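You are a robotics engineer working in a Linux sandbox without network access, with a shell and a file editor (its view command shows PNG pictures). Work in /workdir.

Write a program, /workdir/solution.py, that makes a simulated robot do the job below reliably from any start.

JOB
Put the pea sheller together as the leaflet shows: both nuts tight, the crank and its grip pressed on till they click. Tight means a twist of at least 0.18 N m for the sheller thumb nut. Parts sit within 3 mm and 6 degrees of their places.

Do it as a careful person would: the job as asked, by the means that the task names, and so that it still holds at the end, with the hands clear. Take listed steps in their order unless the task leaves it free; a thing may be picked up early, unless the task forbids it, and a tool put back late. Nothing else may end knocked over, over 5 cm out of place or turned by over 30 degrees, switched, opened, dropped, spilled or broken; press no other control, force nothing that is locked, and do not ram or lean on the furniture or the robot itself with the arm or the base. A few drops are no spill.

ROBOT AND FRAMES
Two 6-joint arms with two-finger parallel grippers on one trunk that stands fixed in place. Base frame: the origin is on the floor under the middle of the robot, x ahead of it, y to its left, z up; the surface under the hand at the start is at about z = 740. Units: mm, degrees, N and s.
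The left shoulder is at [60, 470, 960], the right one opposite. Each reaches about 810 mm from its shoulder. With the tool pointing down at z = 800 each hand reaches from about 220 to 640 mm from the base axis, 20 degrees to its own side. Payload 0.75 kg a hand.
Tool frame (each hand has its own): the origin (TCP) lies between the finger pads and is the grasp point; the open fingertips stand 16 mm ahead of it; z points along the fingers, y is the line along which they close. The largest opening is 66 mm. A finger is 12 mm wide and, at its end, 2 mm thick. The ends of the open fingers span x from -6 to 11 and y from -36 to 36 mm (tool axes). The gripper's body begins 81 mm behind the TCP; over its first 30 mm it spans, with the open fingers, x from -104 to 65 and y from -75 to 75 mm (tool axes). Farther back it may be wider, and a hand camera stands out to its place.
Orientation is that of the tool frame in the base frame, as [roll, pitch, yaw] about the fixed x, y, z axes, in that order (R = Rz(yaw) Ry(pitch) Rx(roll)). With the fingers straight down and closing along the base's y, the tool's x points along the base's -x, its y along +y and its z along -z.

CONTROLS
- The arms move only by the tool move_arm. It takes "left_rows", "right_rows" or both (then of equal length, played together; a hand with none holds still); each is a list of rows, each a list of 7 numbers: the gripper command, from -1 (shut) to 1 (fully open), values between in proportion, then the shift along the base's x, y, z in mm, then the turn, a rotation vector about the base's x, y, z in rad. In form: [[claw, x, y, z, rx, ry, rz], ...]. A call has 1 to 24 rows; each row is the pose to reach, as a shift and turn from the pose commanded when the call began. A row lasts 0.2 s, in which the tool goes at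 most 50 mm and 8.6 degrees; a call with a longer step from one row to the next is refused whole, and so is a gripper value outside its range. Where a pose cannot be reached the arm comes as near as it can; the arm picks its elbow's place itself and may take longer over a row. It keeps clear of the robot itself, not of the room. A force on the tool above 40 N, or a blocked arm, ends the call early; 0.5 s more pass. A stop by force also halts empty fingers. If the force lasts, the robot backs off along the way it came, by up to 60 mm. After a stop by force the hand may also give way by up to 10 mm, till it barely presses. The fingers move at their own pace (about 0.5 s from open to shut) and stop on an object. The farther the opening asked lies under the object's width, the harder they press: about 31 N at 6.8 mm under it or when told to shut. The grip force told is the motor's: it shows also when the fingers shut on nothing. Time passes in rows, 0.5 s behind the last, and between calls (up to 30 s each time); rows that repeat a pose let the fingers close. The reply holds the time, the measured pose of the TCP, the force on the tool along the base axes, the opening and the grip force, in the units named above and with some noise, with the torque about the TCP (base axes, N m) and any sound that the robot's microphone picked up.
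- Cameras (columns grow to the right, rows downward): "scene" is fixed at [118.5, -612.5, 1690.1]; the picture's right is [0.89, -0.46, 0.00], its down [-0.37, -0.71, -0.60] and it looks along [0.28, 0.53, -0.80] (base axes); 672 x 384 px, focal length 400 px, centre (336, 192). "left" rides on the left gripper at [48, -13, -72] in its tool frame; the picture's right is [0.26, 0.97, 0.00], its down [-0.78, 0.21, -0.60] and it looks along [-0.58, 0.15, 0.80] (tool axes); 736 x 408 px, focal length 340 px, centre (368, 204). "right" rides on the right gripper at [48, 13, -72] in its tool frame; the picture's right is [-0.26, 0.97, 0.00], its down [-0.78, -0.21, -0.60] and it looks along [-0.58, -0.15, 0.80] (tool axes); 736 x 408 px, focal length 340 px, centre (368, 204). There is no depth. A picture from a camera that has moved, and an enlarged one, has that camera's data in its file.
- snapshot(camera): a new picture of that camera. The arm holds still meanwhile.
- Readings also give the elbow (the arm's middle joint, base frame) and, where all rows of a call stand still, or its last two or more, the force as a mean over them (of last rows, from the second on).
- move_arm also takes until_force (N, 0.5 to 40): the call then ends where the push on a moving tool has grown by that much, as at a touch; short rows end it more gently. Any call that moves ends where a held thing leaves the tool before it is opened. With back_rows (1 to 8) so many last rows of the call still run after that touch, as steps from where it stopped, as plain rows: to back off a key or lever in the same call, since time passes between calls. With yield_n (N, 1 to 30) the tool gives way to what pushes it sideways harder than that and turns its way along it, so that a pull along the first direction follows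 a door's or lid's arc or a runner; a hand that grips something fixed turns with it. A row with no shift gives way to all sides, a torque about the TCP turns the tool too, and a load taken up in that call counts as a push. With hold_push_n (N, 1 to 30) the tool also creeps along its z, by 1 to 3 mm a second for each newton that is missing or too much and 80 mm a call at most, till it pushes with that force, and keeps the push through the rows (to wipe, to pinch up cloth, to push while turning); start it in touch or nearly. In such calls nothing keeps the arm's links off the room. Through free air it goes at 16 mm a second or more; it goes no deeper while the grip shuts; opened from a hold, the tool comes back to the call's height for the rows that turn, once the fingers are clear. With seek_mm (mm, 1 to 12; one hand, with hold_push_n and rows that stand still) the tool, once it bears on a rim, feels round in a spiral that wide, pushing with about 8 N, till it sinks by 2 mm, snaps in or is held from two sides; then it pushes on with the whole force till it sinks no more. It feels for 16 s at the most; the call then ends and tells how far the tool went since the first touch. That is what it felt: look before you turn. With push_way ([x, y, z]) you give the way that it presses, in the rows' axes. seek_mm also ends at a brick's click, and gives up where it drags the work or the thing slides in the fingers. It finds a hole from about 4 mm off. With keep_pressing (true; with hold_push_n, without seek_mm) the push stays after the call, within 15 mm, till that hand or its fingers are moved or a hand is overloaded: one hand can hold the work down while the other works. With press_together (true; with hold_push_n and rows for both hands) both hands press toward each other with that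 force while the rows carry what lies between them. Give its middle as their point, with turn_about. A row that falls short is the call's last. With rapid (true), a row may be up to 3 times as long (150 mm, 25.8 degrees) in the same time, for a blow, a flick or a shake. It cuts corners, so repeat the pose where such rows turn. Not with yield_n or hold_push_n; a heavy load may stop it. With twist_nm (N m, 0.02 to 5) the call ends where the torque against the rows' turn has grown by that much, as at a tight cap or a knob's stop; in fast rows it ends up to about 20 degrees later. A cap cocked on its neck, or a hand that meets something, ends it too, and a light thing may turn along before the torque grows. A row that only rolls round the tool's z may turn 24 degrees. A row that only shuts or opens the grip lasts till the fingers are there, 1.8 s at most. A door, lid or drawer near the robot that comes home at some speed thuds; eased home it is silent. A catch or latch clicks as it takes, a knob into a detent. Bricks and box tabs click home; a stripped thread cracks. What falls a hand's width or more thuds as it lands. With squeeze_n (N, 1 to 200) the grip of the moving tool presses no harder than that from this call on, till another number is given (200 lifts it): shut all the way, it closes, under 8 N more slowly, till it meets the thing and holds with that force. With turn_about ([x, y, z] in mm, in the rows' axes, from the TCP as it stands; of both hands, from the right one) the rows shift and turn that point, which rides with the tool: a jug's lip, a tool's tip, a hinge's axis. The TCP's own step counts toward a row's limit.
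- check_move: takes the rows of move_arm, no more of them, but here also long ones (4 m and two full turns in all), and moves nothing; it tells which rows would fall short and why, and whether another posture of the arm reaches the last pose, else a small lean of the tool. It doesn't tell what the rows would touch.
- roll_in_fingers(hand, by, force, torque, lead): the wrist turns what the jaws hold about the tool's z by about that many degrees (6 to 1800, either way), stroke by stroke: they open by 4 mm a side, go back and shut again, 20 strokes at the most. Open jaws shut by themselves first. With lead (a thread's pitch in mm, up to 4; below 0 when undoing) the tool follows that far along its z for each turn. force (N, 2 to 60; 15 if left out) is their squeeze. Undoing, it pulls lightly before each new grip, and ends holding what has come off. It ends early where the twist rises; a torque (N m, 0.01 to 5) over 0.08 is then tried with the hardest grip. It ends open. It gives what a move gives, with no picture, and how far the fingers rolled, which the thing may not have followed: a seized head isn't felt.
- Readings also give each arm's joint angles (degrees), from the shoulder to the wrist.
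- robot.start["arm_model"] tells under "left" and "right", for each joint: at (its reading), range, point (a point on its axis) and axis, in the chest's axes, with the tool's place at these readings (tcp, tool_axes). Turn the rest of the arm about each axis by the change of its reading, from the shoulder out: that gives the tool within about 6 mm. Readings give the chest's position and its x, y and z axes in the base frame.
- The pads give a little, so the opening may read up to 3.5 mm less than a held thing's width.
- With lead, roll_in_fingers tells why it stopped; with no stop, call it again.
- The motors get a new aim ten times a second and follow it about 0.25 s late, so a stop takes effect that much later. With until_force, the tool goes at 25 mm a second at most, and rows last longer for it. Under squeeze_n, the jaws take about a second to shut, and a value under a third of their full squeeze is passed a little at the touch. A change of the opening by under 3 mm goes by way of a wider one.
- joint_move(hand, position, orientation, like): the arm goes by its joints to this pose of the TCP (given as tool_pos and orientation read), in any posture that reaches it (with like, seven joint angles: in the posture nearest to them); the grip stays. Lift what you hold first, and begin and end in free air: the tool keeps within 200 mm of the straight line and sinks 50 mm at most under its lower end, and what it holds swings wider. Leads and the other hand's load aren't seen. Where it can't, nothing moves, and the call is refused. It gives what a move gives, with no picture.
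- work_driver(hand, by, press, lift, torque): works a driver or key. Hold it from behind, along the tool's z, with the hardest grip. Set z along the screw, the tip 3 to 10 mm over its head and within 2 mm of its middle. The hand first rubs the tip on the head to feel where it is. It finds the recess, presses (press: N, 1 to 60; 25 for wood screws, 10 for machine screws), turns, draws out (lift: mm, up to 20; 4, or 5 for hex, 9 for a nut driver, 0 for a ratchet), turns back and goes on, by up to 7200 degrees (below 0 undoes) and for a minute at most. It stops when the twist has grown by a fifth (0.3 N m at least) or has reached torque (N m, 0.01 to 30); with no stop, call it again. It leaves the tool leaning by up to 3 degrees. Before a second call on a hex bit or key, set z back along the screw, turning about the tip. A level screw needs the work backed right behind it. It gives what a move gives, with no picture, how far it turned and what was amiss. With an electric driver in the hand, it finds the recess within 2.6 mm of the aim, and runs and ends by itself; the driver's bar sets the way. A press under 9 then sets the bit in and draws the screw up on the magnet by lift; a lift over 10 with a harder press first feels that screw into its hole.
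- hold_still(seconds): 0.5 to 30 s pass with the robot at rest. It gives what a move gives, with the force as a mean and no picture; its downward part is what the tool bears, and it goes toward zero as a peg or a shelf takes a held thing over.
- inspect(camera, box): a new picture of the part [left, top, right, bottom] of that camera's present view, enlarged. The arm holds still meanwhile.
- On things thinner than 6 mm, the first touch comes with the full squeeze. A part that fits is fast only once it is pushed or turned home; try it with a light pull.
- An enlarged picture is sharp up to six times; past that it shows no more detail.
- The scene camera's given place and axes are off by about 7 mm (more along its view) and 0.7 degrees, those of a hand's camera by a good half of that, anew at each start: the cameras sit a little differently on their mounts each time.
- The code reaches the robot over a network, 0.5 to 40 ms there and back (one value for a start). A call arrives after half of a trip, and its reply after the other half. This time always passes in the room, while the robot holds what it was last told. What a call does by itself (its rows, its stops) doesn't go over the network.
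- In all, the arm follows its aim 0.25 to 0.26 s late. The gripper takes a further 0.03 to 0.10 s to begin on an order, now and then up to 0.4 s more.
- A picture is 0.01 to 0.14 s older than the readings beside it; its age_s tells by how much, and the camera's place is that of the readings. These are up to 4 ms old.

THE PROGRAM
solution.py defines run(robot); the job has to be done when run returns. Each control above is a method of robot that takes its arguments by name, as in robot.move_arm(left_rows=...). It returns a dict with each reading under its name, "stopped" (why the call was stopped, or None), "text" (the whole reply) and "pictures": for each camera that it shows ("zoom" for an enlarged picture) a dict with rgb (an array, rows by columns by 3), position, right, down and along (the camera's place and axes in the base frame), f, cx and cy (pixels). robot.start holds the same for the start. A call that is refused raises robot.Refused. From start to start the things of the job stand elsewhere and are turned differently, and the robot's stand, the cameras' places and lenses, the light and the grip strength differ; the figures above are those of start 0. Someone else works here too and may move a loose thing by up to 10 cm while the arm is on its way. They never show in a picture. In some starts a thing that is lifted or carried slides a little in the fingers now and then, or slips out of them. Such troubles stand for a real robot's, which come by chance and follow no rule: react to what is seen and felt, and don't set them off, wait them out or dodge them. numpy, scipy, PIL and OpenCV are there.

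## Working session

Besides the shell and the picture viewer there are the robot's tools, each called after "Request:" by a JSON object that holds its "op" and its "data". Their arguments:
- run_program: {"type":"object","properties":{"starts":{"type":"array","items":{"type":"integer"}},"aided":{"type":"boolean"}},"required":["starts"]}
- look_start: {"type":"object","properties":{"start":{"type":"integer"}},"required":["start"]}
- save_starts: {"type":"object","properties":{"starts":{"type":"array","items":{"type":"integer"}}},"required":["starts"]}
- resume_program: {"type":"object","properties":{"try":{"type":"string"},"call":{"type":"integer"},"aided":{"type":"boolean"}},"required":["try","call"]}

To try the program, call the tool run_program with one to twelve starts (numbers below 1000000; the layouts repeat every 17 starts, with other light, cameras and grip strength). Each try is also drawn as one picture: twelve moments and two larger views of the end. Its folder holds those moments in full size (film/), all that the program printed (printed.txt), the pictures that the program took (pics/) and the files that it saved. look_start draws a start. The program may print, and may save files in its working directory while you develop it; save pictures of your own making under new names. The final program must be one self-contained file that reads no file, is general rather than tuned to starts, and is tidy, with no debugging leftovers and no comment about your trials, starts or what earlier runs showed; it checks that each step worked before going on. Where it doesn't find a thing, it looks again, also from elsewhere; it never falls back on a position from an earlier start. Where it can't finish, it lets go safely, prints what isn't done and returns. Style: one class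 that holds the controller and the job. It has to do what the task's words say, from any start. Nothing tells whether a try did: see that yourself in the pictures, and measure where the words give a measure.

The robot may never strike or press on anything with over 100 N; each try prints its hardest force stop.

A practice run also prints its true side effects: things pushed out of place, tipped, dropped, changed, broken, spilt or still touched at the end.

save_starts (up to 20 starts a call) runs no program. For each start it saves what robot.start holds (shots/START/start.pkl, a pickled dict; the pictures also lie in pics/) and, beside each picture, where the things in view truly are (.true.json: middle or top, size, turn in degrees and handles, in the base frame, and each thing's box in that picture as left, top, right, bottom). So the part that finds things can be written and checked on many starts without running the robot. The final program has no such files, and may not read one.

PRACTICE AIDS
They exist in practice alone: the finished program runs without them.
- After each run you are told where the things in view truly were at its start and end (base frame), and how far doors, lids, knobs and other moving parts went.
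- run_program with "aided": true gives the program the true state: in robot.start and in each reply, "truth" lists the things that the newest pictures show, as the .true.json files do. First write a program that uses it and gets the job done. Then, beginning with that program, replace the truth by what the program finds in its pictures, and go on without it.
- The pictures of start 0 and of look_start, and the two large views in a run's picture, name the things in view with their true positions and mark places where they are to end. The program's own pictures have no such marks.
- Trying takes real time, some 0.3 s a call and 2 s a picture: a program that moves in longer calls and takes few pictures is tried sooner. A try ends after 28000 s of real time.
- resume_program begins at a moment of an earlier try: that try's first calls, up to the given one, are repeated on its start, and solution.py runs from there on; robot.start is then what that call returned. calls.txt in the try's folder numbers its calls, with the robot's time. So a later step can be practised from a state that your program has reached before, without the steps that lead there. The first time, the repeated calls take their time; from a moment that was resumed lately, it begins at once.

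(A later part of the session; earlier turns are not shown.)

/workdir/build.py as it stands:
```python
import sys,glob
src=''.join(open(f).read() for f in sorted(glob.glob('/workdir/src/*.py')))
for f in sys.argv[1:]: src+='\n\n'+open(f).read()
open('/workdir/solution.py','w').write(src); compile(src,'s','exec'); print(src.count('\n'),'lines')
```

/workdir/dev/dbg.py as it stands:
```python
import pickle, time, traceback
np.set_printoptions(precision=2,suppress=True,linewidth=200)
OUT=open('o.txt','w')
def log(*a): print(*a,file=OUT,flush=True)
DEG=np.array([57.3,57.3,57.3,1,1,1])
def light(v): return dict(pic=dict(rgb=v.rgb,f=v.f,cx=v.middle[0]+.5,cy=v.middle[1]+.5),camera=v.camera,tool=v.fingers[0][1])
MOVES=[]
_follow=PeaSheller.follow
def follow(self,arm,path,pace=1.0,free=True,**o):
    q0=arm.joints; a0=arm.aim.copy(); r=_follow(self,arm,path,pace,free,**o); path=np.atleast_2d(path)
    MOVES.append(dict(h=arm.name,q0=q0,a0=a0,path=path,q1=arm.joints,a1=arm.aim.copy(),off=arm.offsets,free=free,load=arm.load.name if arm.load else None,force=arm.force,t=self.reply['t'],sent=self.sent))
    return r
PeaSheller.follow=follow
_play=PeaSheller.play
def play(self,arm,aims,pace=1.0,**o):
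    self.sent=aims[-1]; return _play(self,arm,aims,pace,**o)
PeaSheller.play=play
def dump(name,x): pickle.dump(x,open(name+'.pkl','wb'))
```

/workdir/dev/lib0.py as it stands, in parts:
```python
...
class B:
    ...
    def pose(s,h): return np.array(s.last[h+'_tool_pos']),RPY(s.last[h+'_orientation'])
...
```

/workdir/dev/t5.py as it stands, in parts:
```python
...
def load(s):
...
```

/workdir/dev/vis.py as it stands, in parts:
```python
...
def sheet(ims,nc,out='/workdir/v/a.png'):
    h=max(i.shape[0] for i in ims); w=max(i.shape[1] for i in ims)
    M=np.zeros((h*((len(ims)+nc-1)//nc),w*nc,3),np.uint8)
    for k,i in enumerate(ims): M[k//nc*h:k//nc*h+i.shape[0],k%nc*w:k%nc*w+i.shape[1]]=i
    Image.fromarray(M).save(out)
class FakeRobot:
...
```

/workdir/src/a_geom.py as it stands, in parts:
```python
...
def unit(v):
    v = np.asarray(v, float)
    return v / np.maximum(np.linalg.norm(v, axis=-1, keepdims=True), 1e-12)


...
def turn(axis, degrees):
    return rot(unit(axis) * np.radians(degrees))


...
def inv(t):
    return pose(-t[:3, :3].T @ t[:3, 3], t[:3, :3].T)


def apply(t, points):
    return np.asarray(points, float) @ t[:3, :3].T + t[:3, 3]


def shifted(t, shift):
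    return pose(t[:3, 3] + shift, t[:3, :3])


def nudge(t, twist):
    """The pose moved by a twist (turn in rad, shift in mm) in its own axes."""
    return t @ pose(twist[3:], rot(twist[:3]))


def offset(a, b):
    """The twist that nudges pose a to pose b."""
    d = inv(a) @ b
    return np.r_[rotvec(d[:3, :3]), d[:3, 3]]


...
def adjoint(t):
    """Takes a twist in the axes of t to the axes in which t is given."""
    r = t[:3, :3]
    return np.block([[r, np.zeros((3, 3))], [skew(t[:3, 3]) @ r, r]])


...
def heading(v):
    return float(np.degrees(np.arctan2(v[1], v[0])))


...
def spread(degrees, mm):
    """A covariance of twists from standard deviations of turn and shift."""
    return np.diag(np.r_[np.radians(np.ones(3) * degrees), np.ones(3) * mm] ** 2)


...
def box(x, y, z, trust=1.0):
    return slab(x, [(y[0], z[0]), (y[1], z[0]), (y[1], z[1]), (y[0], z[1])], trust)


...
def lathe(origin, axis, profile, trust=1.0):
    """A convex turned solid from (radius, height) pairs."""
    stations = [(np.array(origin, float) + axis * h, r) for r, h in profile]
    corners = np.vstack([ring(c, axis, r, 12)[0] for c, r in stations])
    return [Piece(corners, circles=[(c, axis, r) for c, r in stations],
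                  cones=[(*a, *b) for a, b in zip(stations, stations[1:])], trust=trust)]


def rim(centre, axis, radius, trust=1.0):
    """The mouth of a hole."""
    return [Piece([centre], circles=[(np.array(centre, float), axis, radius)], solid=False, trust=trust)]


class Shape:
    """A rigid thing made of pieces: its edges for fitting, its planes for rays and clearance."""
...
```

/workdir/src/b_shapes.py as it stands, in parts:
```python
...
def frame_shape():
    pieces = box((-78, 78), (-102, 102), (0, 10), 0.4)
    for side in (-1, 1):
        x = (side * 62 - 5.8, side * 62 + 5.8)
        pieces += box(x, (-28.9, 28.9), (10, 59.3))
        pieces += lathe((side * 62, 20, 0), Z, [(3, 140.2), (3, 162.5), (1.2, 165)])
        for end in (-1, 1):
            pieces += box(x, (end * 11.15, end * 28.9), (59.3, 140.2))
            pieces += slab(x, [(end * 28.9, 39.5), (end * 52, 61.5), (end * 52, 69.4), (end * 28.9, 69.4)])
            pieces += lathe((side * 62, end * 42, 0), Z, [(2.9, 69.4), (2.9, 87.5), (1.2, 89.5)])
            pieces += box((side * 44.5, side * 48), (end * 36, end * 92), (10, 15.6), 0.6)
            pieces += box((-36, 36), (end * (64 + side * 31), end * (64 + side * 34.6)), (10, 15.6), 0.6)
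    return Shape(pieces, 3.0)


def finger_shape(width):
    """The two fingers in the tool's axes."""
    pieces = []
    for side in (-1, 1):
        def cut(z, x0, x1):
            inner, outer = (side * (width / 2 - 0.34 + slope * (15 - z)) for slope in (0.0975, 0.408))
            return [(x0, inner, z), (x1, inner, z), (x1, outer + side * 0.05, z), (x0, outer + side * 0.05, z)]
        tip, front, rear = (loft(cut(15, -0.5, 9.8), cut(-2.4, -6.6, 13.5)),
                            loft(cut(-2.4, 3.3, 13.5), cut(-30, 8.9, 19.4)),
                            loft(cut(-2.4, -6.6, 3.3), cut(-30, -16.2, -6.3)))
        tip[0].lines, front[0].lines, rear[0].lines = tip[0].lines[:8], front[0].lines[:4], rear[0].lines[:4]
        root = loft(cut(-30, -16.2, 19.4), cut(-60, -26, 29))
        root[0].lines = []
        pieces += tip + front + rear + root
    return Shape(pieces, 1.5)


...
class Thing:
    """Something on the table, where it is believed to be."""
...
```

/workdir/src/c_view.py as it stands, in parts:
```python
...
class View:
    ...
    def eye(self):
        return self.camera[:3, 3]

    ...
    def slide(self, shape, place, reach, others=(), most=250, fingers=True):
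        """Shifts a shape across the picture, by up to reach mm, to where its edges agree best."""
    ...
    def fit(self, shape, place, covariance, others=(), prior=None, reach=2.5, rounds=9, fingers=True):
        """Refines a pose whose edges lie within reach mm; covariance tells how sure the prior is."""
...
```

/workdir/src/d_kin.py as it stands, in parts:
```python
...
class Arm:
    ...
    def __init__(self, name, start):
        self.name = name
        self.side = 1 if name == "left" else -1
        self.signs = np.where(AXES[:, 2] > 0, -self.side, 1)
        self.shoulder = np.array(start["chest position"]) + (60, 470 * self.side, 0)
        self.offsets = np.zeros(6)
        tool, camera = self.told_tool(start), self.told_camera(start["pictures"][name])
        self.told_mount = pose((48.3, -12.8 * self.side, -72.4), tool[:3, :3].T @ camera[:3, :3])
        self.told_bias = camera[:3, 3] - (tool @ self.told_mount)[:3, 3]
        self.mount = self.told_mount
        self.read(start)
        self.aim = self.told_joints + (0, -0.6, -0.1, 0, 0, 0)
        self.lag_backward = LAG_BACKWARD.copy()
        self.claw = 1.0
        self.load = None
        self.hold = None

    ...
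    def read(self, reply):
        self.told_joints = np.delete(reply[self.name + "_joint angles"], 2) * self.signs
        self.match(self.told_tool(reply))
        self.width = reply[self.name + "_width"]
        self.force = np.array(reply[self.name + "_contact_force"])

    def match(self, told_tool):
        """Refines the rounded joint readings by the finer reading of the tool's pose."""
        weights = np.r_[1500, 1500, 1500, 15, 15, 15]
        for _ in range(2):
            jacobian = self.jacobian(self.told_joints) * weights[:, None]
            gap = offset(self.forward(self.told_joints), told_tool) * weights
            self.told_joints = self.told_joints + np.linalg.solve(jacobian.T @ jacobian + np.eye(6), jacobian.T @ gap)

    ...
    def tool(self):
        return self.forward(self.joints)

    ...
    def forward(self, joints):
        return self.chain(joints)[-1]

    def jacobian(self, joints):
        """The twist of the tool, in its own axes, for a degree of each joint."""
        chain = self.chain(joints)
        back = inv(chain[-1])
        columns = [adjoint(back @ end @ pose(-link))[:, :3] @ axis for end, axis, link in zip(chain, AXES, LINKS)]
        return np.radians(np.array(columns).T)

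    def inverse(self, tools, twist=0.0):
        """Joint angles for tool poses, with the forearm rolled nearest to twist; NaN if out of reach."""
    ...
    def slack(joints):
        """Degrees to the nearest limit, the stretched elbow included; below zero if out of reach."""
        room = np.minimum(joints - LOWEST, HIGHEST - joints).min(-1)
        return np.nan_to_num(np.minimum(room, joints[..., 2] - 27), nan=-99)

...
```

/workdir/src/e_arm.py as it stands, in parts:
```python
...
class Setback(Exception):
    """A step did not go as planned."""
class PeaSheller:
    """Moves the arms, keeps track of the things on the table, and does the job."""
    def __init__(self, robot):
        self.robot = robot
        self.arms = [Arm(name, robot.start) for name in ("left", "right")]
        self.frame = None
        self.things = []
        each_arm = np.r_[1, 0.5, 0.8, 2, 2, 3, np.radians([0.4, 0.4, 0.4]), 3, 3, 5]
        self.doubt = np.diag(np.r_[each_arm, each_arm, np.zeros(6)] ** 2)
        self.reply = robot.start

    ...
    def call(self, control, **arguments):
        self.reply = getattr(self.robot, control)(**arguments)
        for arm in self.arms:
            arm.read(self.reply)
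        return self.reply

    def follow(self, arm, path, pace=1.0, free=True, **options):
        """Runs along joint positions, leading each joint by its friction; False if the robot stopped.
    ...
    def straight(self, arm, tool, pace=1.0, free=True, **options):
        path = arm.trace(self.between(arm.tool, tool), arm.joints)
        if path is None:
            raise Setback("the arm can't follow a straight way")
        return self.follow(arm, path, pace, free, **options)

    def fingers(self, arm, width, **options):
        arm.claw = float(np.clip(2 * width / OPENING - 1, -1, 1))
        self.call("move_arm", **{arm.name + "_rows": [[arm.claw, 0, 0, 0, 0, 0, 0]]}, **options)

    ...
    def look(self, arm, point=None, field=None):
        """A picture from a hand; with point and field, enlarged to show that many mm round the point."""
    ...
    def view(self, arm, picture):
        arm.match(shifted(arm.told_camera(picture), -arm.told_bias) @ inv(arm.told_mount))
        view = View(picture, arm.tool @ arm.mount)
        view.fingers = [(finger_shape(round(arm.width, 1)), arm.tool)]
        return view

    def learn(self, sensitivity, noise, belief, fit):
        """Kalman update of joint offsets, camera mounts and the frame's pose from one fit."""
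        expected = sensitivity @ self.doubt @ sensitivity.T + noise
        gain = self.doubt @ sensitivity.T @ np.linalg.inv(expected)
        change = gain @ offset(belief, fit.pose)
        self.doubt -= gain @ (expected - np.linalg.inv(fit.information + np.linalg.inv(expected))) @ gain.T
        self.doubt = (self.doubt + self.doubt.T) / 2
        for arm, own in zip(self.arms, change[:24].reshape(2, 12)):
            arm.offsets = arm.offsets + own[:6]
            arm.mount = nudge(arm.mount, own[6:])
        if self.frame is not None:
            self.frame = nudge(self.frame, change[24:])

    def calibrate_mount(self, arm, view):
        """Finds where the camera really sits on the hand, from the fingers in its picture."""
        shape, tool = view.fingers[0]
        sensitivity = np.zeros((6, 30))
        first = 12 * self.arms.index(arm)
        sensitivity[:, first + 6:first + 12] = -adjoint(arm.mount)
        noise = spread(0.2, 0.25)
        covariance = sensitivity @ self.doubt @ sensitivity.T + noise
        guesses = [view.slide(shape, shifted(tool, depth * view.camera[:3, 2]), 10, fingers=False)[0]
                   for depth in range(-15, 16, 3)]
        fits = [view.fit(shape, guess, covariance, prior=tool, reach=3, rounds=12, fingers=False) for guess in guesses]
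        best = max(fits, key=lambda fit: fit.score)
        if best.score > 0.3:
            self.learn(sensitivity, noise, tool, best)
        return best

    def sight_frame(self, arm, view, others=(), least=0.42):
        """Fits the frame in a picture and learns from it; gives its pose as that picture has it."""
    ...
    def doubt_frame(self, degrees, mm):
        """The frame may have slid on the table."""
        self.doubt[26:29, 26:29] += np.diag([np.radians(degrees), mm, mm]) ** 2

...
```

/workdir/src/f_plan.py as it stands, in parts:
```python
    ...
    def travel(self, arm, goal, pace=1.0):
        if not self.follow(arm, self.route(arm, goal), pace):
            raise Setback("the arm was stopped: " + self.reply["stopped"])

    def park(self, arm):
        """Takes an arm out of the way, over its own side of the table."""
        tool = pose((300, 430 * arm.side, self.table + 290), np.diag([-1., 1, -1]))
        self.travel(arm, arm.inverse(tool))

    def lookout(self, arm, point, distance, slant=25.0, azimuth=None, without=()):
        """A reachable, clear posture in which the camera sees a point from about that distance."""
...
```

View /workdir/v/a.png

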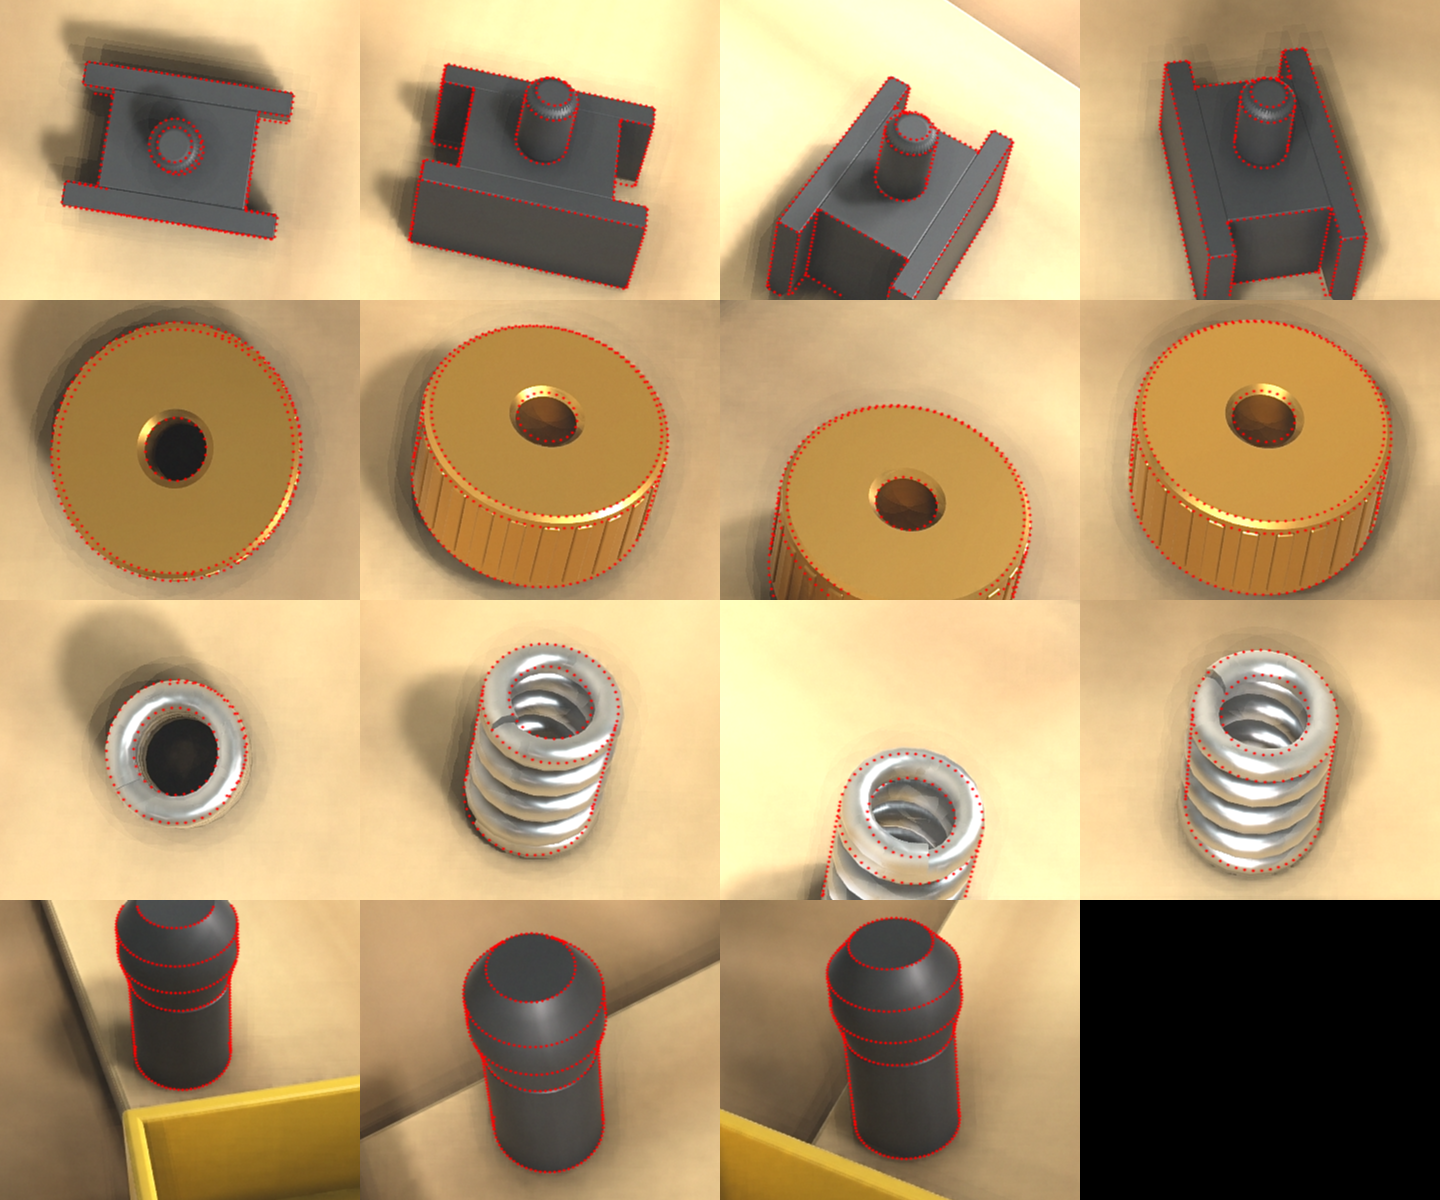

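```bash
cd /workdir && python3 - <<'E'
s=open('src/b_shapes.py').read()
s=s.replace("box((-78, 78), (-102, 102), (0, 10), 0.4)","box((-77.4, 77.4), (-101.6, 101.6), (0, 10.5), 0.3)").replace("(10, 59.3)","(10.5, 59.2)").replace("(59.3, 140.2)","(59.2, 140.2)")
s=s.replace("box((side * 44.5, side * 48), (end * 36, end * 92), (10, 15.6), 0.6)","box((side * 45.4, side * 48.9), (end * 36, end * 92.3), (10.5, 16.4), 0.5)")
s=s.replace("box((-36, 36), (end * (64 + side * 31), end * (64 + side * 34.6)), (10, 15.6), 0.6)","box((-36, 36), (end * (64.1 + side * 31.7), end * (64.1 + side * 35.2)), (10.5, 16.4), 0.5)")
s=s.replace('''def finger_shape(width):''','''def fork_shape():
    pieces = box((-6.7, 6.7), (-10.4, 10.4), (0, 8.7))
    for side in (-1, 1):
        pieces += box((-6.7, 6.7), (side * 5.6, side * 10.4), (8.7, 48.8))
        pieces += box((side * 6.7, side * 10), (-15, 15), (0, 8.7))
        for end in (-1, 1):
            pieces += box((side * 6.7, side * 10), (end * 5.6, end * 15), (8.7, 48.8))
    return Shape(pieces, 1.5)


def block_shape():
    pieces = box((-6.7, 6.7), (-10.4, 10.4), (0, 13.7)) + lathe((0, 0, 0), Z, [(3.5, 13.7), (3.5, 22.6), (2.3, 24.1)])
    return Shape(pieces + box((-10, -6.7), (-15, 15), (0, 13.7)) + box((6.7, 10), (-15, 15), (0, 13.7)), 1.2)


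def roller_shape(driven):
    pieces = lathe((0, 0, 0), X, [(13.5, -36.2), (15, -34.7), (15, 34.7), (13.5, 36.2)])
    for side, end in ((-1, 76.2), (1, 82 if driven else 76.2)):
        pieces += lathe((0, 0, 0), side * X, [(7.5, 36.2), (7.5, 51.5)])
        pieces += lathe((0, 0, 0), side * X, [(5, 51.5), (5, end)])
    return Shape(pieces + (lathe((0, 0, 0), X, [(3.9, 82), (3.9, 98.8), (2.5, 100.2)]) if driven else []))


def guide_shape():
    pieces = box((-25, 25), (-20, 20), (11.5, 14.5)) + box((-55, 55), (-3.9, 3.9), (0, 11.5))
    for side in (-1, 1):
        pieces += box((side * 22.2, side * 25), (-20, 20), (14.5, 28.5))
        pieces += lathe((side * 62, 0, 0), Z, [(7.9, 0), (7.9, 11)])
        pieces += rim((side * 62, 0, 11), Z, 3.6) + rim((side * 62, 0, 0), Z, 3.6)
    return Shape(pieces)


def catcher_shape():
    pieces = box((-42.5, 42.5), (-29, 29), (0, 3.2))
    for side in (-1, 1):
        pieces += box((side * 39.7, side * 42.5), (-29, 29), (3.2, 29.3))
        pieces += box((-39.7, 39.7), (side * 26.2, side * 29), (3.2, 29.3))
    return Shape(pieces, 2.5)


def bridge_shape():
    pieces = box((-74, 74), (-26.1, 28.8), (0, 8)) + box((-29.2, 29.2), (-5.4, 5.4), (8, 23.7), 0.5)
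    for x, z in itertools.product((-62, 62), (0, 8)):
        pieces += rim((x, 20, z), Z, 3.7, 1.5)
    return Shape(pieces, 2.5)


def crank_shape():
    pieces = lathe((0, 0, 0), Z, [(12, 0), (12, 21.3), (11, 22.3)]) + box((10, 44), (-6.7, 6.7), (0, 7.9))
    pieces += lathe((52, 0, 0), Z, [(10, 0), (10, 8.9)]) + lathe((52, 0, 0), Z, [(3.5, 8.9), (3.5, 27.4), (2.5, 28.4)])
    return Shape(pieces + rim((0, 0, 0), Z, 4.5), 1.5)


def grip_shape():
    pieces = lathe((0, 0, 0), Z, [(9.5, 0), (9.5, 22)]) + rim((0, 0, 0), Z, 4)
    return Shape(pieces + lathe((0, 0, 0), Z, [(9.5, 22), (11, 28.3), (10.9, 34.8), (6.9, 40)]), 1.2)


def nut_shape():
    pieces = lathe((0, 0, 0), Z, [(7, 0), (7, 5.8)]) + lathe((0, 0, 0), Z, [(13, 5.8), (13, 16.1), (12.3, 16.8)])
    return Shape(pieces + rim((0, 0, 16), Z, 3.1) + rim((0, 0, 0), Z, 3.3), 1.2)


def spring_shape():
    pieces = lathe((0, 0, 0), Z, [(6.5, 0.5), (6.5, 17)])
    return Shape(pieces + rim((0, 0, 17), Z, 4) + rim((0, 0, 0.5), Z, 4), 1.0)


def finger_shape(width):''')
open('src/b_shapes.py','w').write(s)
s=open('src/d_kin.py').read()
s=s.replace('''        self.shoulder = np.array(start["chest position"]) + (60, 470 * self.side, 0)
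''','''        self.shoulder = self.told_shoulder = np.array(start["chest position"]) + (60, 470 * self.side, 0)
''').replace('''        weights = np.r_[1500, 1500, 1500, 15, 15, 15]
''','''        weights = np.r_[1500, 1500, 1500, 15, 15, 15]
        told_tool = shifted(told_tool, self.shoulder - self.told_shoulder)
''').replace('''        self.offsets = np.zeros(6)
''','''        self.offsets = np.zeros(6)
        self.errors = slice(0, 15) if name == "left" else slice(15, 30)
''')
open('src/d_kin.py','w').write(s)
s=open('src/e_arm.py').read()
s=s.replace("3, 3, 5]","3, 3, 5, 2, 2, 1.5]")
s=s.replace('''        for arm, own in zip(self.arms, change[:24].reshape(2, 12)):
            arm.offsets = arm.offsets + own[:6]
            arm.mount = nudge(arm.mount, own[6:])
''','''        for arm in self.arms:
            joints, mount, shoulder = np.split(change[arm.errors], (6, 12))
            arm.offsets, arm.mount, arm.shoulder = arm.offsets + joints, nudge(arm.mount, mount), arm.shoulder + shoulder
''').replace("change[24:]","change[30:]").replace("(6, 30)","(6, 36)")
s=s.replace('''        first = 12 * self.arms.index(arm)
        sensitivity[:, first + 6:first + 12] = -adjoint(arm.mount)
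''','''        sensitivity[:, arm.errors][:, 6:12] = -adjoint(arm.mount)
''').replace('''        first = 12 * self.arms.index(arm)
        sensitivity[:, first:first + 6] = from_camera @ adjoint(inv(arm.mount)) @ arm.jacobian(arm.joints)
        sensitivity[:, first + 6:first + 12] = from_camera
        sensitivity[:, 24:] = np.eye(6)
''','''        sensitivity[:, arm.errors] = from_camera @ np.c_[adjoint(inv(arm.mount)) @ arm.jacobian(arm.joints), np.eye(6),
                                                         np.r_[np.zeros((3, 3)), view.camera[:3, :3].T]]
        sensitivity[:, 30:] = np.eye(6)
''').replace("self.doubt[26:29, 26:29]","self.doubt[32:35, 32:35]")
s+='''
    def settle(self, arm, tool, within=0.6, tries=4, pace=0.5):
        """Moves straight to a pose in free air, and corrects till the hand is there."""
        for _ in range(tries):
            gap = offset(arm.tool, tool)
            if np.linalg.norm(gap[3:]) < within and np.degrees(np.linalg.norm(gap[:3])) < within:
                return True
            if not self.straight(arm, tool, pace):
                raise Setback("the arm was stopped: " + self.reply["stopped"])
        return False
'''
open('src/e_arm.py','w').write(s)
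E
cat > dev/e3.py <<'E'
def tool_at(point,closing,approach,z=8):
    a=unit(approach); c=unit(closing); R=np.c_[np.cross(c,a),c,a]
    return pose(np.array(point)-R@(3.5,0,z),R)
def pickq(j,a,point,closing,tilts=(0,10,-10,20,-20,30,-30,40,-40),z=8):
    for t in tilts:
        for s in (1,-1):
            T=tool_at(point,s*np.array(closing),turn(closing,t)@-Z,z); q=a.inverse(T)
            if a.slack(q)>5 and abs(q[5])<130: return T
def calib(j,robot,F):
    L,R=j.arms
    for a in j.arms: log(j.calibrate_mount(a,j.view(a,robot.start['pictures'][a.name])).score)
    j.frame=F; j.doubt[30:,30:]=spread([.05,.05,3],[8,8,1])
    j.things.append(Thing('leaflet',Shape(box((700,900),(-300,500),(740,1070)),50),pose()))
    j.things.append(Thing('stuff',Shape(box((250,900),(-700,700),(740,790)),50),pose()))
    j.park(R)
    for a in (L,R):
        for az,sl,d in ((-30,40,300),(-100,35,260),(30,30,260),(170,15,280)):
            q=j.lookout(a,apply(j.frame,(0,0,60)),d,sl,az*a.side)
            j.travel(a,q); v=j.look(a); f=j.sight_frame(a,v)
        log(a.name,round(f.score,2),a.offsets,offset(a.told_mount,a.mount)*DEG,a.shoulder,j.frame[:3,3],heading(j.frame[:3,0]))
        j.park(a)
def run(robot):
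    j=PeaSheller(robot); L,R=j.arms; shots=[]
    def st(tag):
        log(tag,'w',L.width,'ff',j.reply['left_finger_force'],'F',L.force,'M',j.reply['left_moment'],'p',L.tool[:3,3],j.reply['stopped'])
    try:
        calib(j,robot,pose((465,137,740),turn(Z,-75)))
        a=L; j.travel(a,j.lookout(a,np.array([500,440,766.]),200,30)); v=j.look(a); sh=roller_shape(False)
        P=v.fit(sh,v.slide(sh,pose((495,440,766),turn(Z,-90)),15)[0],spread([.01,1,2],[5,5,1])).pose; log('cream',P[:3,3])
        T=pickq(j,a,P[:3,3],X); j.travel(a,a.inverse(T@pose((0,0,-70)))); j.fingers(a,44); j.things.pop()
        for z in (13,7,0):
            T=pickq(j,a,P[:3,3],X,z=z); j.settle(a,T@pose((0,0,-12))); j.settle(a,T); log(offset(T,a.tool)*DEG); j.fingers(a,0); st(('roller',z)); j.call('hold_still',seconds=.5); st('  later'); shots.append(light(j.look(a))); j.fingers(a,44)
        j.settle(a,T@pose((0,0,-70)),3)
        j.travel(a,j.lookout(a,np.array([312,511,773.]),170,30)); v=j.look(a); sh=fork_shape()
        P=v.fit(sh,v.slide(sh,pose((312,511,749),turn(Z,15)),15)[0],spread([1,1,2],[5,5,1])).pose; log('fork',P[:3,3])
        for y,z in ((10.3,40),(10.3,25),(0,40),(0,25),(0,8)):
            T=pickq(j,a,apply(P,(0,y,z)),P[:3,0]); 
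            if z==40 and y: j.travel(a,a.inverse(T@pose((0,0,-60)))); j.fingers(a,32)
            j.settle(a,T@pose((0,0,-12))); j.settle(a,T); log(offset(T,a.tool)*DEG); j.fingers(a,0); st(('fork',y,z)); shots.append(light(j.look(a))); j.fingers(a,32)
        j.settle(a,T@pose((0,0,-90)),3)
        # frame
        F=j.frame; T=pickq(j,a,apply(F,(-62,-20,125)),F[:3,0]); j.travel(a,a.inverse(T@pose((0,0,-50)))); j.sight_frame(a,j.look(a)); F=j.frame; T=pickq(j,a,apply(F,(-62,-20,125)),F[:3,0])
        j.settle(a,T); st('open'); j.fingers(a,0); st('post'); shots.append(light(j.look(a)))
        for k in range(1,5):
            j.follow(a,a.inverse(shifted(T,(0,0,6*k))),.3,False); j.call('hold_still',seconds=.5); st(('lift',6*k)); shots.append(light(j.look(a)))
        j.follow(a,a.inverse(T),.3,False); st('down')
        for k in range(1,5):
            j.follow(a,[a.inverse(shifted(T,-F[:3,1]*(8*k-s))) for s in(4,0)],.2,False); st(('drag',8*k)); v=j.look(a); shots.append(light(v))
        j.fingers(a,40); st('opened'); j.straight(a,arm_up:=shifted(a.tool,(0,0,70))); j.doubt_frame(10,20); f=j.sight_frame(a,j.look(a)); log(f.score,j.frame[:3,3],heading(j.frame[:3,0]))
    except Exception: log(traceback.format_exc())
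    dump('shots',shots); dump('moves',MOVES)
E
python3 build.py dev/dbg.py dev/e3.py
```

```text
1009 lines
```

Request:
{"op": "run_program", "data": {"starts": [1], "aided": true}}

```text
start 1: the program ran to its end; ended at 140 s after 151 calls; force stops 0; side effects: none; picture: runs/012_start1/film.png
truly, at the start (base frame, mm): sheller frame middle [465.0, 137.0, 822.0], turned -75.0 degrees; bronze bearing fork middle [317.0, 511.0, 773.0], turned 15.0 degrees; black pressure block middle [495.0, 296.0, 761.0], turned 162.0 degrees; roller spring middle [288.0, 637.0, 749.0], turned -60.0 degrees; tin pod guide middle [495.0, -130.0, 763.0], turned -90.0 degrees; bronze bearing fork middle [275.0, 527.0, 764.0], turned 174.0 degrees; black pressure block middle [382.0, 330.0, 761.0], turned -171.0 degrees; roller spring middle [372.0, 399.0, 758.0], turned 140.0 degrees; tin pod guide middle [565.0, -130.0, 763.0], turned -90.0 degrees; white pea catcher middle [307.0, -169.0, 764.0], turned 80.0 degrees; yellow hull catcher middle [304.0, -62.0, 764.0], turned 172.0 degrees; green drive roller middle [565.0, 428.0, 766.0], turned -160.0 degrees; cream top roller middle [500.0, 440.0, 766.0], turned 129.0 degrees; blue bridge plate middle [480.0, -308.0, 761.0], turned 153.0 degrees; sheller thumb nut middle [447.0, 487.0, 757.0], turned -25.0 degrees; sheller thumb nut middle [689.0, 390.0, 748.0], turned -142.0 degrees
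truly, at the end (base frame, mm): sheller frame middle [453.0, 148.0, 822.0], turned -71.0 degrees; bronze bearing fork middle [315.0, 509.0, 773.0], turned 15.0 degrees; roller spring middle [288.0, 637.0, 749.0], turned -60.0 degrees; tin pod guide middle [495.0, -130.0, 763.0], turned -90.0 degrees; bronze bearing fork middle [271.0, 526.0, 764.0], turned 168.0 degrees; black pressure block middle [383.0, 330.0, 761.0], turned -171.0 degrees; roller spring middle [373.0, 399.0, 758.0], turned 140.0 degrees; tin pod guide middle [565.0, -130.0, 763.0], turned -90.0 degrees; white pea catcher middle [307.0, -169.0, 764.0], turned 80.0 degrees; yellow hull catcher middle [304.0, -62.0, 764.0], turned 172.0 degrees; cream top roller middle [502.0, 441.0, 766.0], turned 0.0 degrees; blue bridge plate middle [480.0, -308.0, 761.0], turned 153.0 degrees; sheller thumb nut middle [689.0, 390.0, 748.0], turned -142.0 degrees; sheller crank middle [323.0, -350.0, 754.0], turned 173.0 degrees; black crank grip middle [383.0, -60.0, 769.0], turned 29.0 degrees; sheller roller board middle [452.0, 420.0, 759.0], turned -90.0 degrees
```

```bash
cd /workdir && cat runs/012_start1/o.txt | cut -c1-220 && python3 - <<'E'
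exec(open('dev/vis.py').read())
S=pickle.load(open('runs/012_start1/shots.pkl','rb'))
sheet([np.clip(d['pic']['rgb'][::-1,::-1,:][:330,130:610]*1.4,0,255).astype(np.uint8) for d in [S[i] for i in (0,2,3,4,5,7,8,12,16)]],3)
E
```

```text
0.7230897533401139
0.7012531554147622
left 0.6 [ 0.75 -0.15  0.08 -2.92  1.68 -0.89] [-0.38 -0.46 -0.24 -0.9   2.57  0.04] [ 60.47 469.99 959.51] [458.41 134.58 740.22] -74.98322009275017
right 0.63 [-0.74  0.07 -0.2   2.12  1.61 -0.56] [ 0.25 -0.34  0.28  0.8  -3.2   2.68] [  59.97 -471.17  959.25] [460.24 137.82 740.51] -74.68826767885491
cream [494.46 441.08 765.54]
[-0.1  -0.07 -0.18 -0.23  1.44 -1.42]
('roller', 13) w 29.4 ff 32.7 F [ 0.1  0.5 -0.2] M [-0.04, -0.05, 0.0] p [496.33 437.68 780.7 ] None
  later w 29.4 ff 32.8 F [-0.7  0.2  0.3] M [0.03, -0.09, -0.07] p [496.53 437.69 781.09] None
[-0.21  0.36 -0.01  1.73  2.69 -1.07]
('roller', 7) w 29.1 ff 33.1 F [ 0.9 -0.2 -0.5] M [-0.03, 0.09, 0.09] p [497.66 439.71 774.01] None
  later w 29.1 ff 33.0 F [-0.6  0.3  0.1] M [-0.02, 0.08, 0.08] p [497.78 439.51 773.92] None
[ 0.2   0.21 -0.16  0.29  0.44  0.06]
('roller', 0) w 26.3 ff 32.6 F [-2.6 -1.3  2.8] M [0.08, -0.18, -0.08] p [495.82 438.56 765.59] None
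  later w 26.3 ff 32.9 F [-4.5 -0.9  3. ] M [0.04, -0.19, -0.09] p [495.92 438.54 765.6 ] None
fork [310.79 511.68 749.11]
[ 0.35  0.04  0.14  0.09 -1.4  -0.4 ]
('fork', 10.3, 40) w 19.3 ff 33.2 F [0.6 0.7 4.3] M [-0.06, -0.09, 0.03] p [307.32 517.67 797.49] None
[ 0.15 -0.08 -0.06 -0.04 -2.84  1.26]
('fork', 10.3, 25) w 19.0 ff 32.9 F [0.5 0.6 1.7] M [-0.03, -0.07, -0.01] p [305.88 517.08 780.84] None
[-0.29 -0.19 -0.07 -0.05 -0.27  0.86]
('fork', 0, 40) w 18.8 ff 33.0 F [0.7 0.4 8.5] M [-0.06, 0.17, 0.0] p [310.99 508.06 795.76] None
[-0.   -0.15  0.15  0.1  -1.01  0.3 ]
('fork', 0, 25) w 18.9 ff 33.3 F [4.1 0.3 0.4] M [-0.05, 0.02, -0.01] p [309.56 507.45 781.71] None
[-0.12 -0.07  0.16  0.08 -0.06 -0.33]
('fork', 0, 8) w 19.4 ff 33.3 F [5.5 0.6 2.4] M [0.03, 0.08, -0.04] p [309.59 507.34 765.28] None
open w 32.2 ff 0.0 F [ 4.7 -3.3 -0.9] M [0.07, 0.1, -0.01] p [419.7  192.12 872.78] None
post w 11.9 ff 33.4 F [ 7.7 -5.6 -1.7] M [0.01, 0.19, -0.01] p [419.53 190.78 873.12] None
('lift', 6) w 12.0 ff 33.1 F [ -0.5  -0.7 -19.7] M [0.04, -0.02, -0.15] p [418.45 191.77 875.5 ] None
('lift', 12) w 12.0 ff 32.9 F [ -0.6  -1.  -21.2] M [0.17, 0.06, -0.13] p [417.88 192.73 877.53] None
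('lift', 18) w 11.7 ff 32.9 F [ -0.5  -1.3 -21.5] M [0.2, 0.05, -0.12] p [417.82 193.55 880.27] None
('lift', 24) w 11.7 ff 33.0 F [  0.7  -1.7 -21.6] M [0.27, 0.01, -0.14] p [417.07 193.57 883.24] None
down w 11.8 ff 33.6 F [-13.5  13.7  19.3] M [-0.04, 0.18, -0.16] p [417.19 200.   874.68] None
('drag', 8) w 11.7 ff 33.2 F [2.7 7.4 2.9] M [-0.04, 0.26, -0.31] p [416.43 199.95 874.92] None
('drag', 16) w 11.7 ff 33.5 F [11.7  3.9 -0.6] M [-0.04, 0.18, -0.34] p [415.95 199.92 874.96] None
('drag', 24) w 11.7 ff 32.9 F [12.1  3.8 -0.9] M [-0.19, -0.12, 0.06] p [410.58 198.94 874.96] None
('drag', 32) w 11.7 ff 33.0 F [13.4  5.8 -1.1] M [0.0, -0.2, 0.36] p [405.38 198.29 875.04] None
opened w 39.6 ff 0.1 F [ 3.6 -3.9 -0.7] M [0.01, -0.02, 0.0] p [390.22 182.04 874.4 ] None
0.5178697048542029 [450.64 147.92 740.5 ] -72.71488770504182
```

View /workdir/v/a.png

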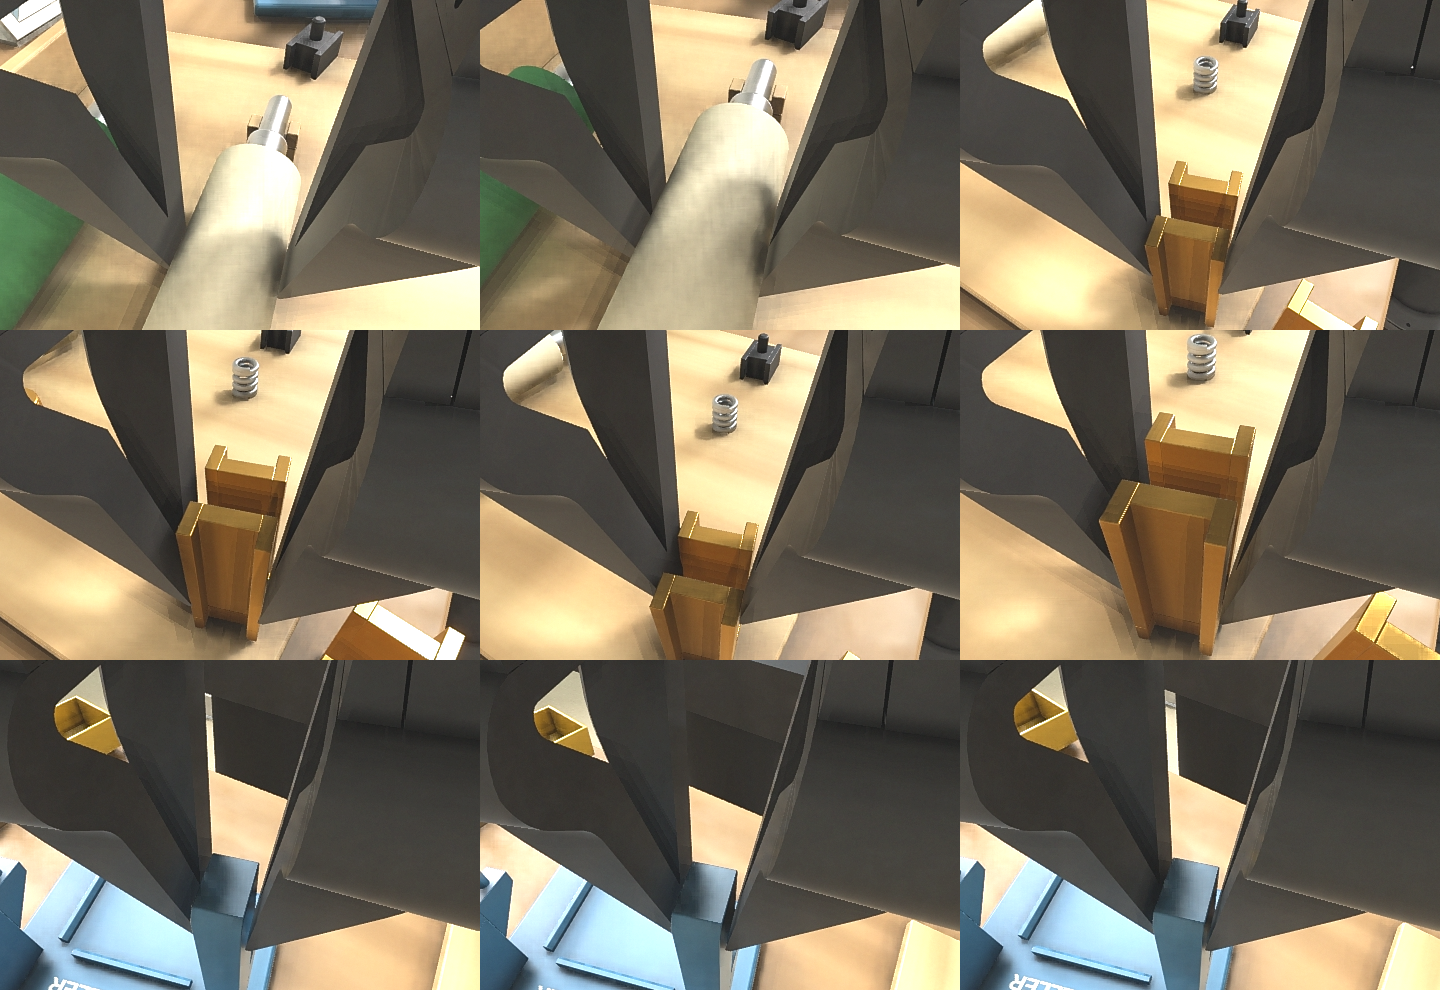

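```bash
cd /workdir && python3 - <<'E'
exec(open('dev/vis.py').read())
M=pickle.load(open('runs/012_start1/moves.pkl','rb'))
j=PeaSheller(FakeRobot(1)); A={a.name:a for a in j.arms}
for m in M[12:62]:
    a=A[m['h']]; p=m['path']; G=a.forward(p[-1]); T=a.forward(m['q1'])
    print('want',p[-1]-m['q0'],'sent',m['sent']-m['a0'],'got',m['q1']-m['q0'],'e',(T[:3,3]-G[:3,3]).round(1))
E
```

```text
want [  5.35   4.99  -2.3   -6.08  -5.88 101.45] sent [  5.6    5.17  -2.36  -6.56  -5.95 101.83] got [  5.28   5.33  -3.02  -5.54  -5.67 101.2 ] e [3.1 0.8 0.5]
want [ 0.02  5.52  2.69 -0.41 -8.04  0.03] sent [ 0.    5.57  3.72 -0.47 -8.03  0.  ] got [-0.02  5.63  2.84 -0.04 -8.08 -0.19] e [-1.2  0.8 -1.4]
want [ 0.04 -0.11 -0.15 -0.37  0.04  0.22] sent [ 0.07 -1.66 -1.25 -0.37  0.    0.25] got [ 0.14  0.06 -0.5  -0.79 -0.1   0.57] e [ 2.3 -0.5  0.1]
want [-0.1  -0.16  0.34  0.42  0.14 -0.34] sent [-0.4  -0.16  1.44  0.92  0.69 -0.74] got [-0.19  0.02  1.07  0.78 -0.05 -0.64] e [-4.9  0.7 -4.3]
want [ 0.09 -0.18 -0.73 -0.36  0.19  0.3 ] sent [ 0.39 -0.18 -1.83 -0.86  0.19  0.7 ] got [ 0.2  -0.04 -1.34 -0.94  0.64  0.46] e [ 2.2 -0.9  1.4]
want [-0.11  1.34  0.8   0.57 -2.12 -0.16] sent [-0.41  3.38  1.9   1.07 -2.77 -0.56] got [-0.22  1.1   1.47  1.2  -2.55 -0.4 ] e [-2.4  0.9 -0.8]
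want [ 0.11  0.24 -0.68 -0.62  0.43  0.25] sent [ 0.41  0.24 -1.78 -1.12  1.08  0.65] got [ 0.21  0.71 -1.52 -1.01  0.87  0.52] e [ 2.8 -0.5 -0.3]
want [-0.1  -0.47  0.84  0.39 -0.45 -0.27] sent [-0.4  -2.51  1.94  0.89 -1.1  -0.67] got [-0.15 -0.23  1.27  0.58 -0.81 -0.38] e [-2.5  0.3 -3.5]
want [ 0.05 -0.24 -0.43 -0.2   0.37  0.11] sent [ 0.35 -0.24 -1.53 -0.7   1.02  0.  ] got [ 0.07 -0.26 -0.75 -0.28  0.6  -0.  ] e [ 1.4 -0.2  1.4]
want [-0.15 -0.66  0.47  0.36  0.29  0.29] sent [-0.31 -0.72  1.33  0.59  0.59  0.51] got [-0.3  -0.83  1.15  0.79  0.    0.07] e [-3.1  0.2 -1.3]
want [ 0.15  0.18 -0.67 -0.43  0.28  0.22] sent [ 0.45  2.26 -1.77 -0.93  0.28  0.22] got [ 0.23  0.02 -1.24 -0.95  0.59  0.4 ] e [ 3.3 -1.   3.4]
want [-0.08  0.15  0.57  0.52 -0.3  -0.18] sent [-0.38  0.15  1.67  1.02 -0.95 -0.58] got [-0.08  0.14  0.73  0.56 -0.75 -0.08] e [ 0.5  0.  -0.5]
want [ 0.    0.01 -0.16 -0.04  0.45 -0.1 ] sent [ 0.    0.   -1.26  0.    1.1   0.  ] got [-0.19  0.1  -0.52  0.5   0.85 -0.49] e [ 0.8 -0.1  0.8]
want [ 0.19  1.42  0.5  -0.54 -2.05  0.39] sent [ 0.3   1.52  1.6  -0.54 -2.7   0.3 ] got [ 0.15  1.28  0.87 -0.59 -1.98  0.15] e [-2.4 -0.3 -0.3]
want [ 0.04  0.14 -0.37  0.05 -0.07  0.24] sent [ 0.04  0.14 -1.47  0.   -0.07  0.24] got [ 0.12  0.19 -0.6   0.03 -0.31  0.31] e [2.3 0.3 0.5]
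want [-0.08 -0.05  0.22  0.02  0.23 -0.07] sent [-0.38  0.    1.32  0.    0.88  0.  ] got [-0.11  0.09  0.59 -0.06  0.32  0.21] e [-3.3 -0.2 -2.4]
want [ 0.03 -0.13 -0.37  0.08 -0.08 -0.28] sent [ 0.33 -2.13 -1.47  0.55 -0.73 -0.47] got [ 0.12 -0.01 -0.89  0.59  0.13 -0.55] e [2.7 1.7 1.1]
want [-0.2  -0.64  0.41 -0.27  0.92  0.09] sent [-0.38 -0.76  1.58 -1.01  1.12  0.  ] got [-0.28 -0.32  0.62 -0.5   1.   -0.25] e [-2.8 -1.  -3.2]
want [ 0.08 -0.31 -0.21  0.23 -0.08  0.34] sent [ 0.38 -0.31 -1.31  0.73 -0.73  0.67] got [ 0.15 -0.31 -0.41  0.3  -0.51  0.97] e [2.9 0.5 0.8]
want [-0.07 -0.    0.2  -0.07  0.43 -0.63] sent [-0.37  0.    1.3   0.    1.08 -1.03] got [-0.   -0.11  0.54 -0.03  0.6  -0.8 ] e [-2.6  0.8 -0.5]
want [-0.07  0.1  -0.34 -0.04 -0.16  0.17] sent [-0.07  2.52 -1.44  0.   -0.81  0.57] got [-0.27  0.12 -0.71  0.17 -0.1  -0.16] e [ 2.2 -1.1  1.3]
want [ 0.2   1.52  0.45 -0.21 -1.68  0.33] sent [ 0.5   1.52  1.55 -0.57 -1.68  0.33] got [ 0.17  1.5   0.6  -0.36 -1.83  0.54] e [-0.5 -0.5 -0.4]
want [ 0.02  0.01 -0.14  0.14  0.15 -0.21] sent [ 0.02  0.   -1.24  0.64  0.8  -0.61] got [-0.02  0.18 -0.46  0.41  0.51 -0.59] e [ 0.4  0.3 -0.1]
want [-0.13 -8.47 -1.3  -0.11  9.57  0.1 ] sent [ -0.24 -10.75  -1.47  -0.74   9.66   0.  ] got [-0.12 -8.55 -0.93 -0.37  9.4  -0.12] e [-1.6 -0.6 -1. ]
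want [  7.34  -0.54   7.79   9.97  28.67 -15.51] sent [  7.64  -0.5    8.89  10.47  28.67 -15.35] got [  7.15  -0.94   8.21  10.03  28.25 -15.65] e [-0.5 -0.8  0.4]
want [  7.91 -29.9   31.94  -9.71 -37.78  16.05] sent [  7.95 -29.83  31.92 -10.27 -38.38  16.52] got [  8.51 -30.35  31.81  -9.78 -37.55  16.73] e [0.4 2.6 2.5]
want [ -0.79   9.43   2.75   0.5  -11.62  -1.26] sent [ -0.91  10.64   3.     0.58 -11.84  -1.08] got [ -0.88   9.18   2.78   0.37 -11.75  -1.12] e [ 1.  -0.5  1. ]
want [ 0.09  0.25 -0.03  0.13  0.13 -0.15] sent [ 0.39  0.25  0.    0.13  0.78 -0.15] got [ 0.04  0.36  0.08  0.31  0.48 -0.53] e [-2.3 -0.3 -0.8]
want [ 0.05 -0.11 -0.11 -0.18 -0.35  0.38] sent [ 0.05 -1.67 -1.13 -0.68 -1.    0.78] got [ 0.38 -0.04 -0.48 -1.03 -0.72  1.23] e [4.  0.5 0.8]
want [-0.32 -0.07  0.37  0.85  0.37 -0.85] sent [-0.62 -0.07  1.47  1.35  1.02 -1.25] got [-0.75  0.04  0.69  1.41  0.52 -1.42] e [-3.1 -1.3 -1.4]
want [ 0.42  2.33  0.11 -0.56 -3.02  0.57] sent [ 0.72  4.07  0.06 -1.06 -3.67  0.97] got [ 0.62  2.74  0.07 -0.86 -3.24  0.86] e [-0.1  0.3 -1.7]
want [-0.2  -0.41  0.04  0.3   0.23 -0.29] sent [-0.5  -2.15  0.    0.8   0.88 -0.69] got [-0.61 -0.32  0.03  1.16  0.33 -1.09] e [-0.5 -0.3 -0.3]
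want [ 0.41 -0.08  0.01 -0.86 -0.11  0.8 ] sent [ 0.71 -0.08  0.   -1.36 -0.76  1.2 ] got [ 0.65 -0.17  0.01 -1.17 -0.18  1.15] e [0.4 0.6 0.4]
want [-0.24  0.09 -0.01  0.31  0.07 -0.35] sent [-0.54  1.83  0.    0.81  0.72 -0.75] got [-0.26 -0.02  0.02  0.34  0.51 -0.24] e [-1.4 -0.3  0.4]
want [ 0.06  0.73 -0.01 -0.02 -1.18 -0.17] sent [ 0.34  0.74  0.    0.   -1.8  -0.08] got [ 0.41  0.67 -0.01 -0.46 -1.37  0.28] e [0.7 0.9 0.3]
want [-0.35  0.06  0.    0.44  0.2  -0.45] sent [-0.65  0.    0.   -0.03  0.85 -0.45] got [-0.67  0.03  0.1   0.66  0.   -1.33] e [ 0.1 -1.  -0.1]
want [ 0.32  0.03 -0.1  -0.21  0.19  0.88] sent [ 0.62  0.   -0.98 -0.71  0.19  1.28] got [ 0.52  0.09 -0.78 -0.71  0.65  1.33] e [3.5 0.6 1.6]
want [-0.2  -0.06  0.67  0.49 -0.45 -0.45] sent [-0.5  -1.68  1.77  0.99 -1.1  -0.85] got [-0.17 -0.01  1.04  0.24 -0.72  0.01] e [-2.  -0.7 -1.2]
want [-0.03  2.51 -0.08  0.26 -2.56 -0.46] sent [-0.03  4.3  -1.18  0.26 -2.56 -0.46] got [-0.26  2.41 -0.21  0.7  -2.68 -0.73] e [1.8 0.1 0.8]
want [ 0.23  0.1   0.13 -0.45  0.12  0.27] sent [ 0.53  0.1   1.23 -0.95  0.77  0.67] got [ 0.29  0.09  0.56 -0.69  0.24  0.18] e [-3.8 -0.9 -1. ]
want [-0.06  0.01 -0.43  0.24 -0.13  0.09] sent [-0.36  0.   -1.53  0.74 -0.78  0.  ] got [-0.07 -0.04 -0.88  0.67 -0.08 -0.13] e [3.4 1.3 1.4]
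want [ 0.01  0.05  0.44 -0.43 -0.05  0.22] sent [ 0.    0.    1.54 -0.93  0.    0.09] got [ 0.03  0.05  0.95 -0.63 -0.41  0.35] e [-2.7 -0.8 -1.3]
want [-2.25 -5.48 -1.55  0.19  6.79 -2.26] sent [-2.34 -7.26 -2.58  0.7   7.05 -2.88] got [-2.14 -5.18 -2.23  0.02  6.88 -2.28] e [4.1 0.7 0.7]
want [-0.11 -0.3   0.67  0.17 -0.09  0.02] sent [-0.11 -0.3   1.77  0.17 -0.74  0.  ] got [-0.14 -0.49  0.98 -0.02 -0.19  0.07] e [-1.4 -0.7 -0.1]
want [ 0.03  0.19 -0.3   0.2   0.1  -0.05] sent [ 0.33  2.09 -1.4   0.2   0.75  0.  ] got [-0.08  0.23 -0.39  0.73  0.1  -0.57] e [0.5 0.7 0.1]
want [ 0.11 -0.04  0.09 -0.53 -0.    0.52] sent [ 0.11  0.    1.19 -1.03  0.    0.42] got [ 0.2   0.23  0.49 -1.17  0.03  0.64] e [-3.8 -1.4 -2.4]
want [-0.09  2.16  0.02  0.63 -2.88 -0.12] sent [-0.39  2.39  0.    1.13 -3.51  0.  ] got [-0.12  2.15  0.04  1.05 -3.07  0.04] e [0.5 0.7 0. ]
want [ 0.03  0.01 -0.01 -0.41  0.18 -0.16] sent [ 0.33  0.    0.   -0.91  0.83 -0.52] got [ 0.4   0.09  0.08 -1.18  0.09  0.2 ] e [-0.7  0.1 -0.6]
want [-0.37 -0.08 -0.1   0.76  0.09 -0.36] sent [-0.67 -1.89 -1.08  1.26  0.09 -0.36] got [-0.64 -0.27 -0.63  1.55  0.58 -1.02] e [3.  0.7 2.4]
want [ 0.27  0.2   0.53 -0.78 -0.49  0.67] sent [ 0.57  1.9   1.63 -1.28 -1.14  1.07] got [ 0.38  0.2   0.83 -1.09 -1.1   0.97] e [-0.2 -0.1 -0.9]
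```

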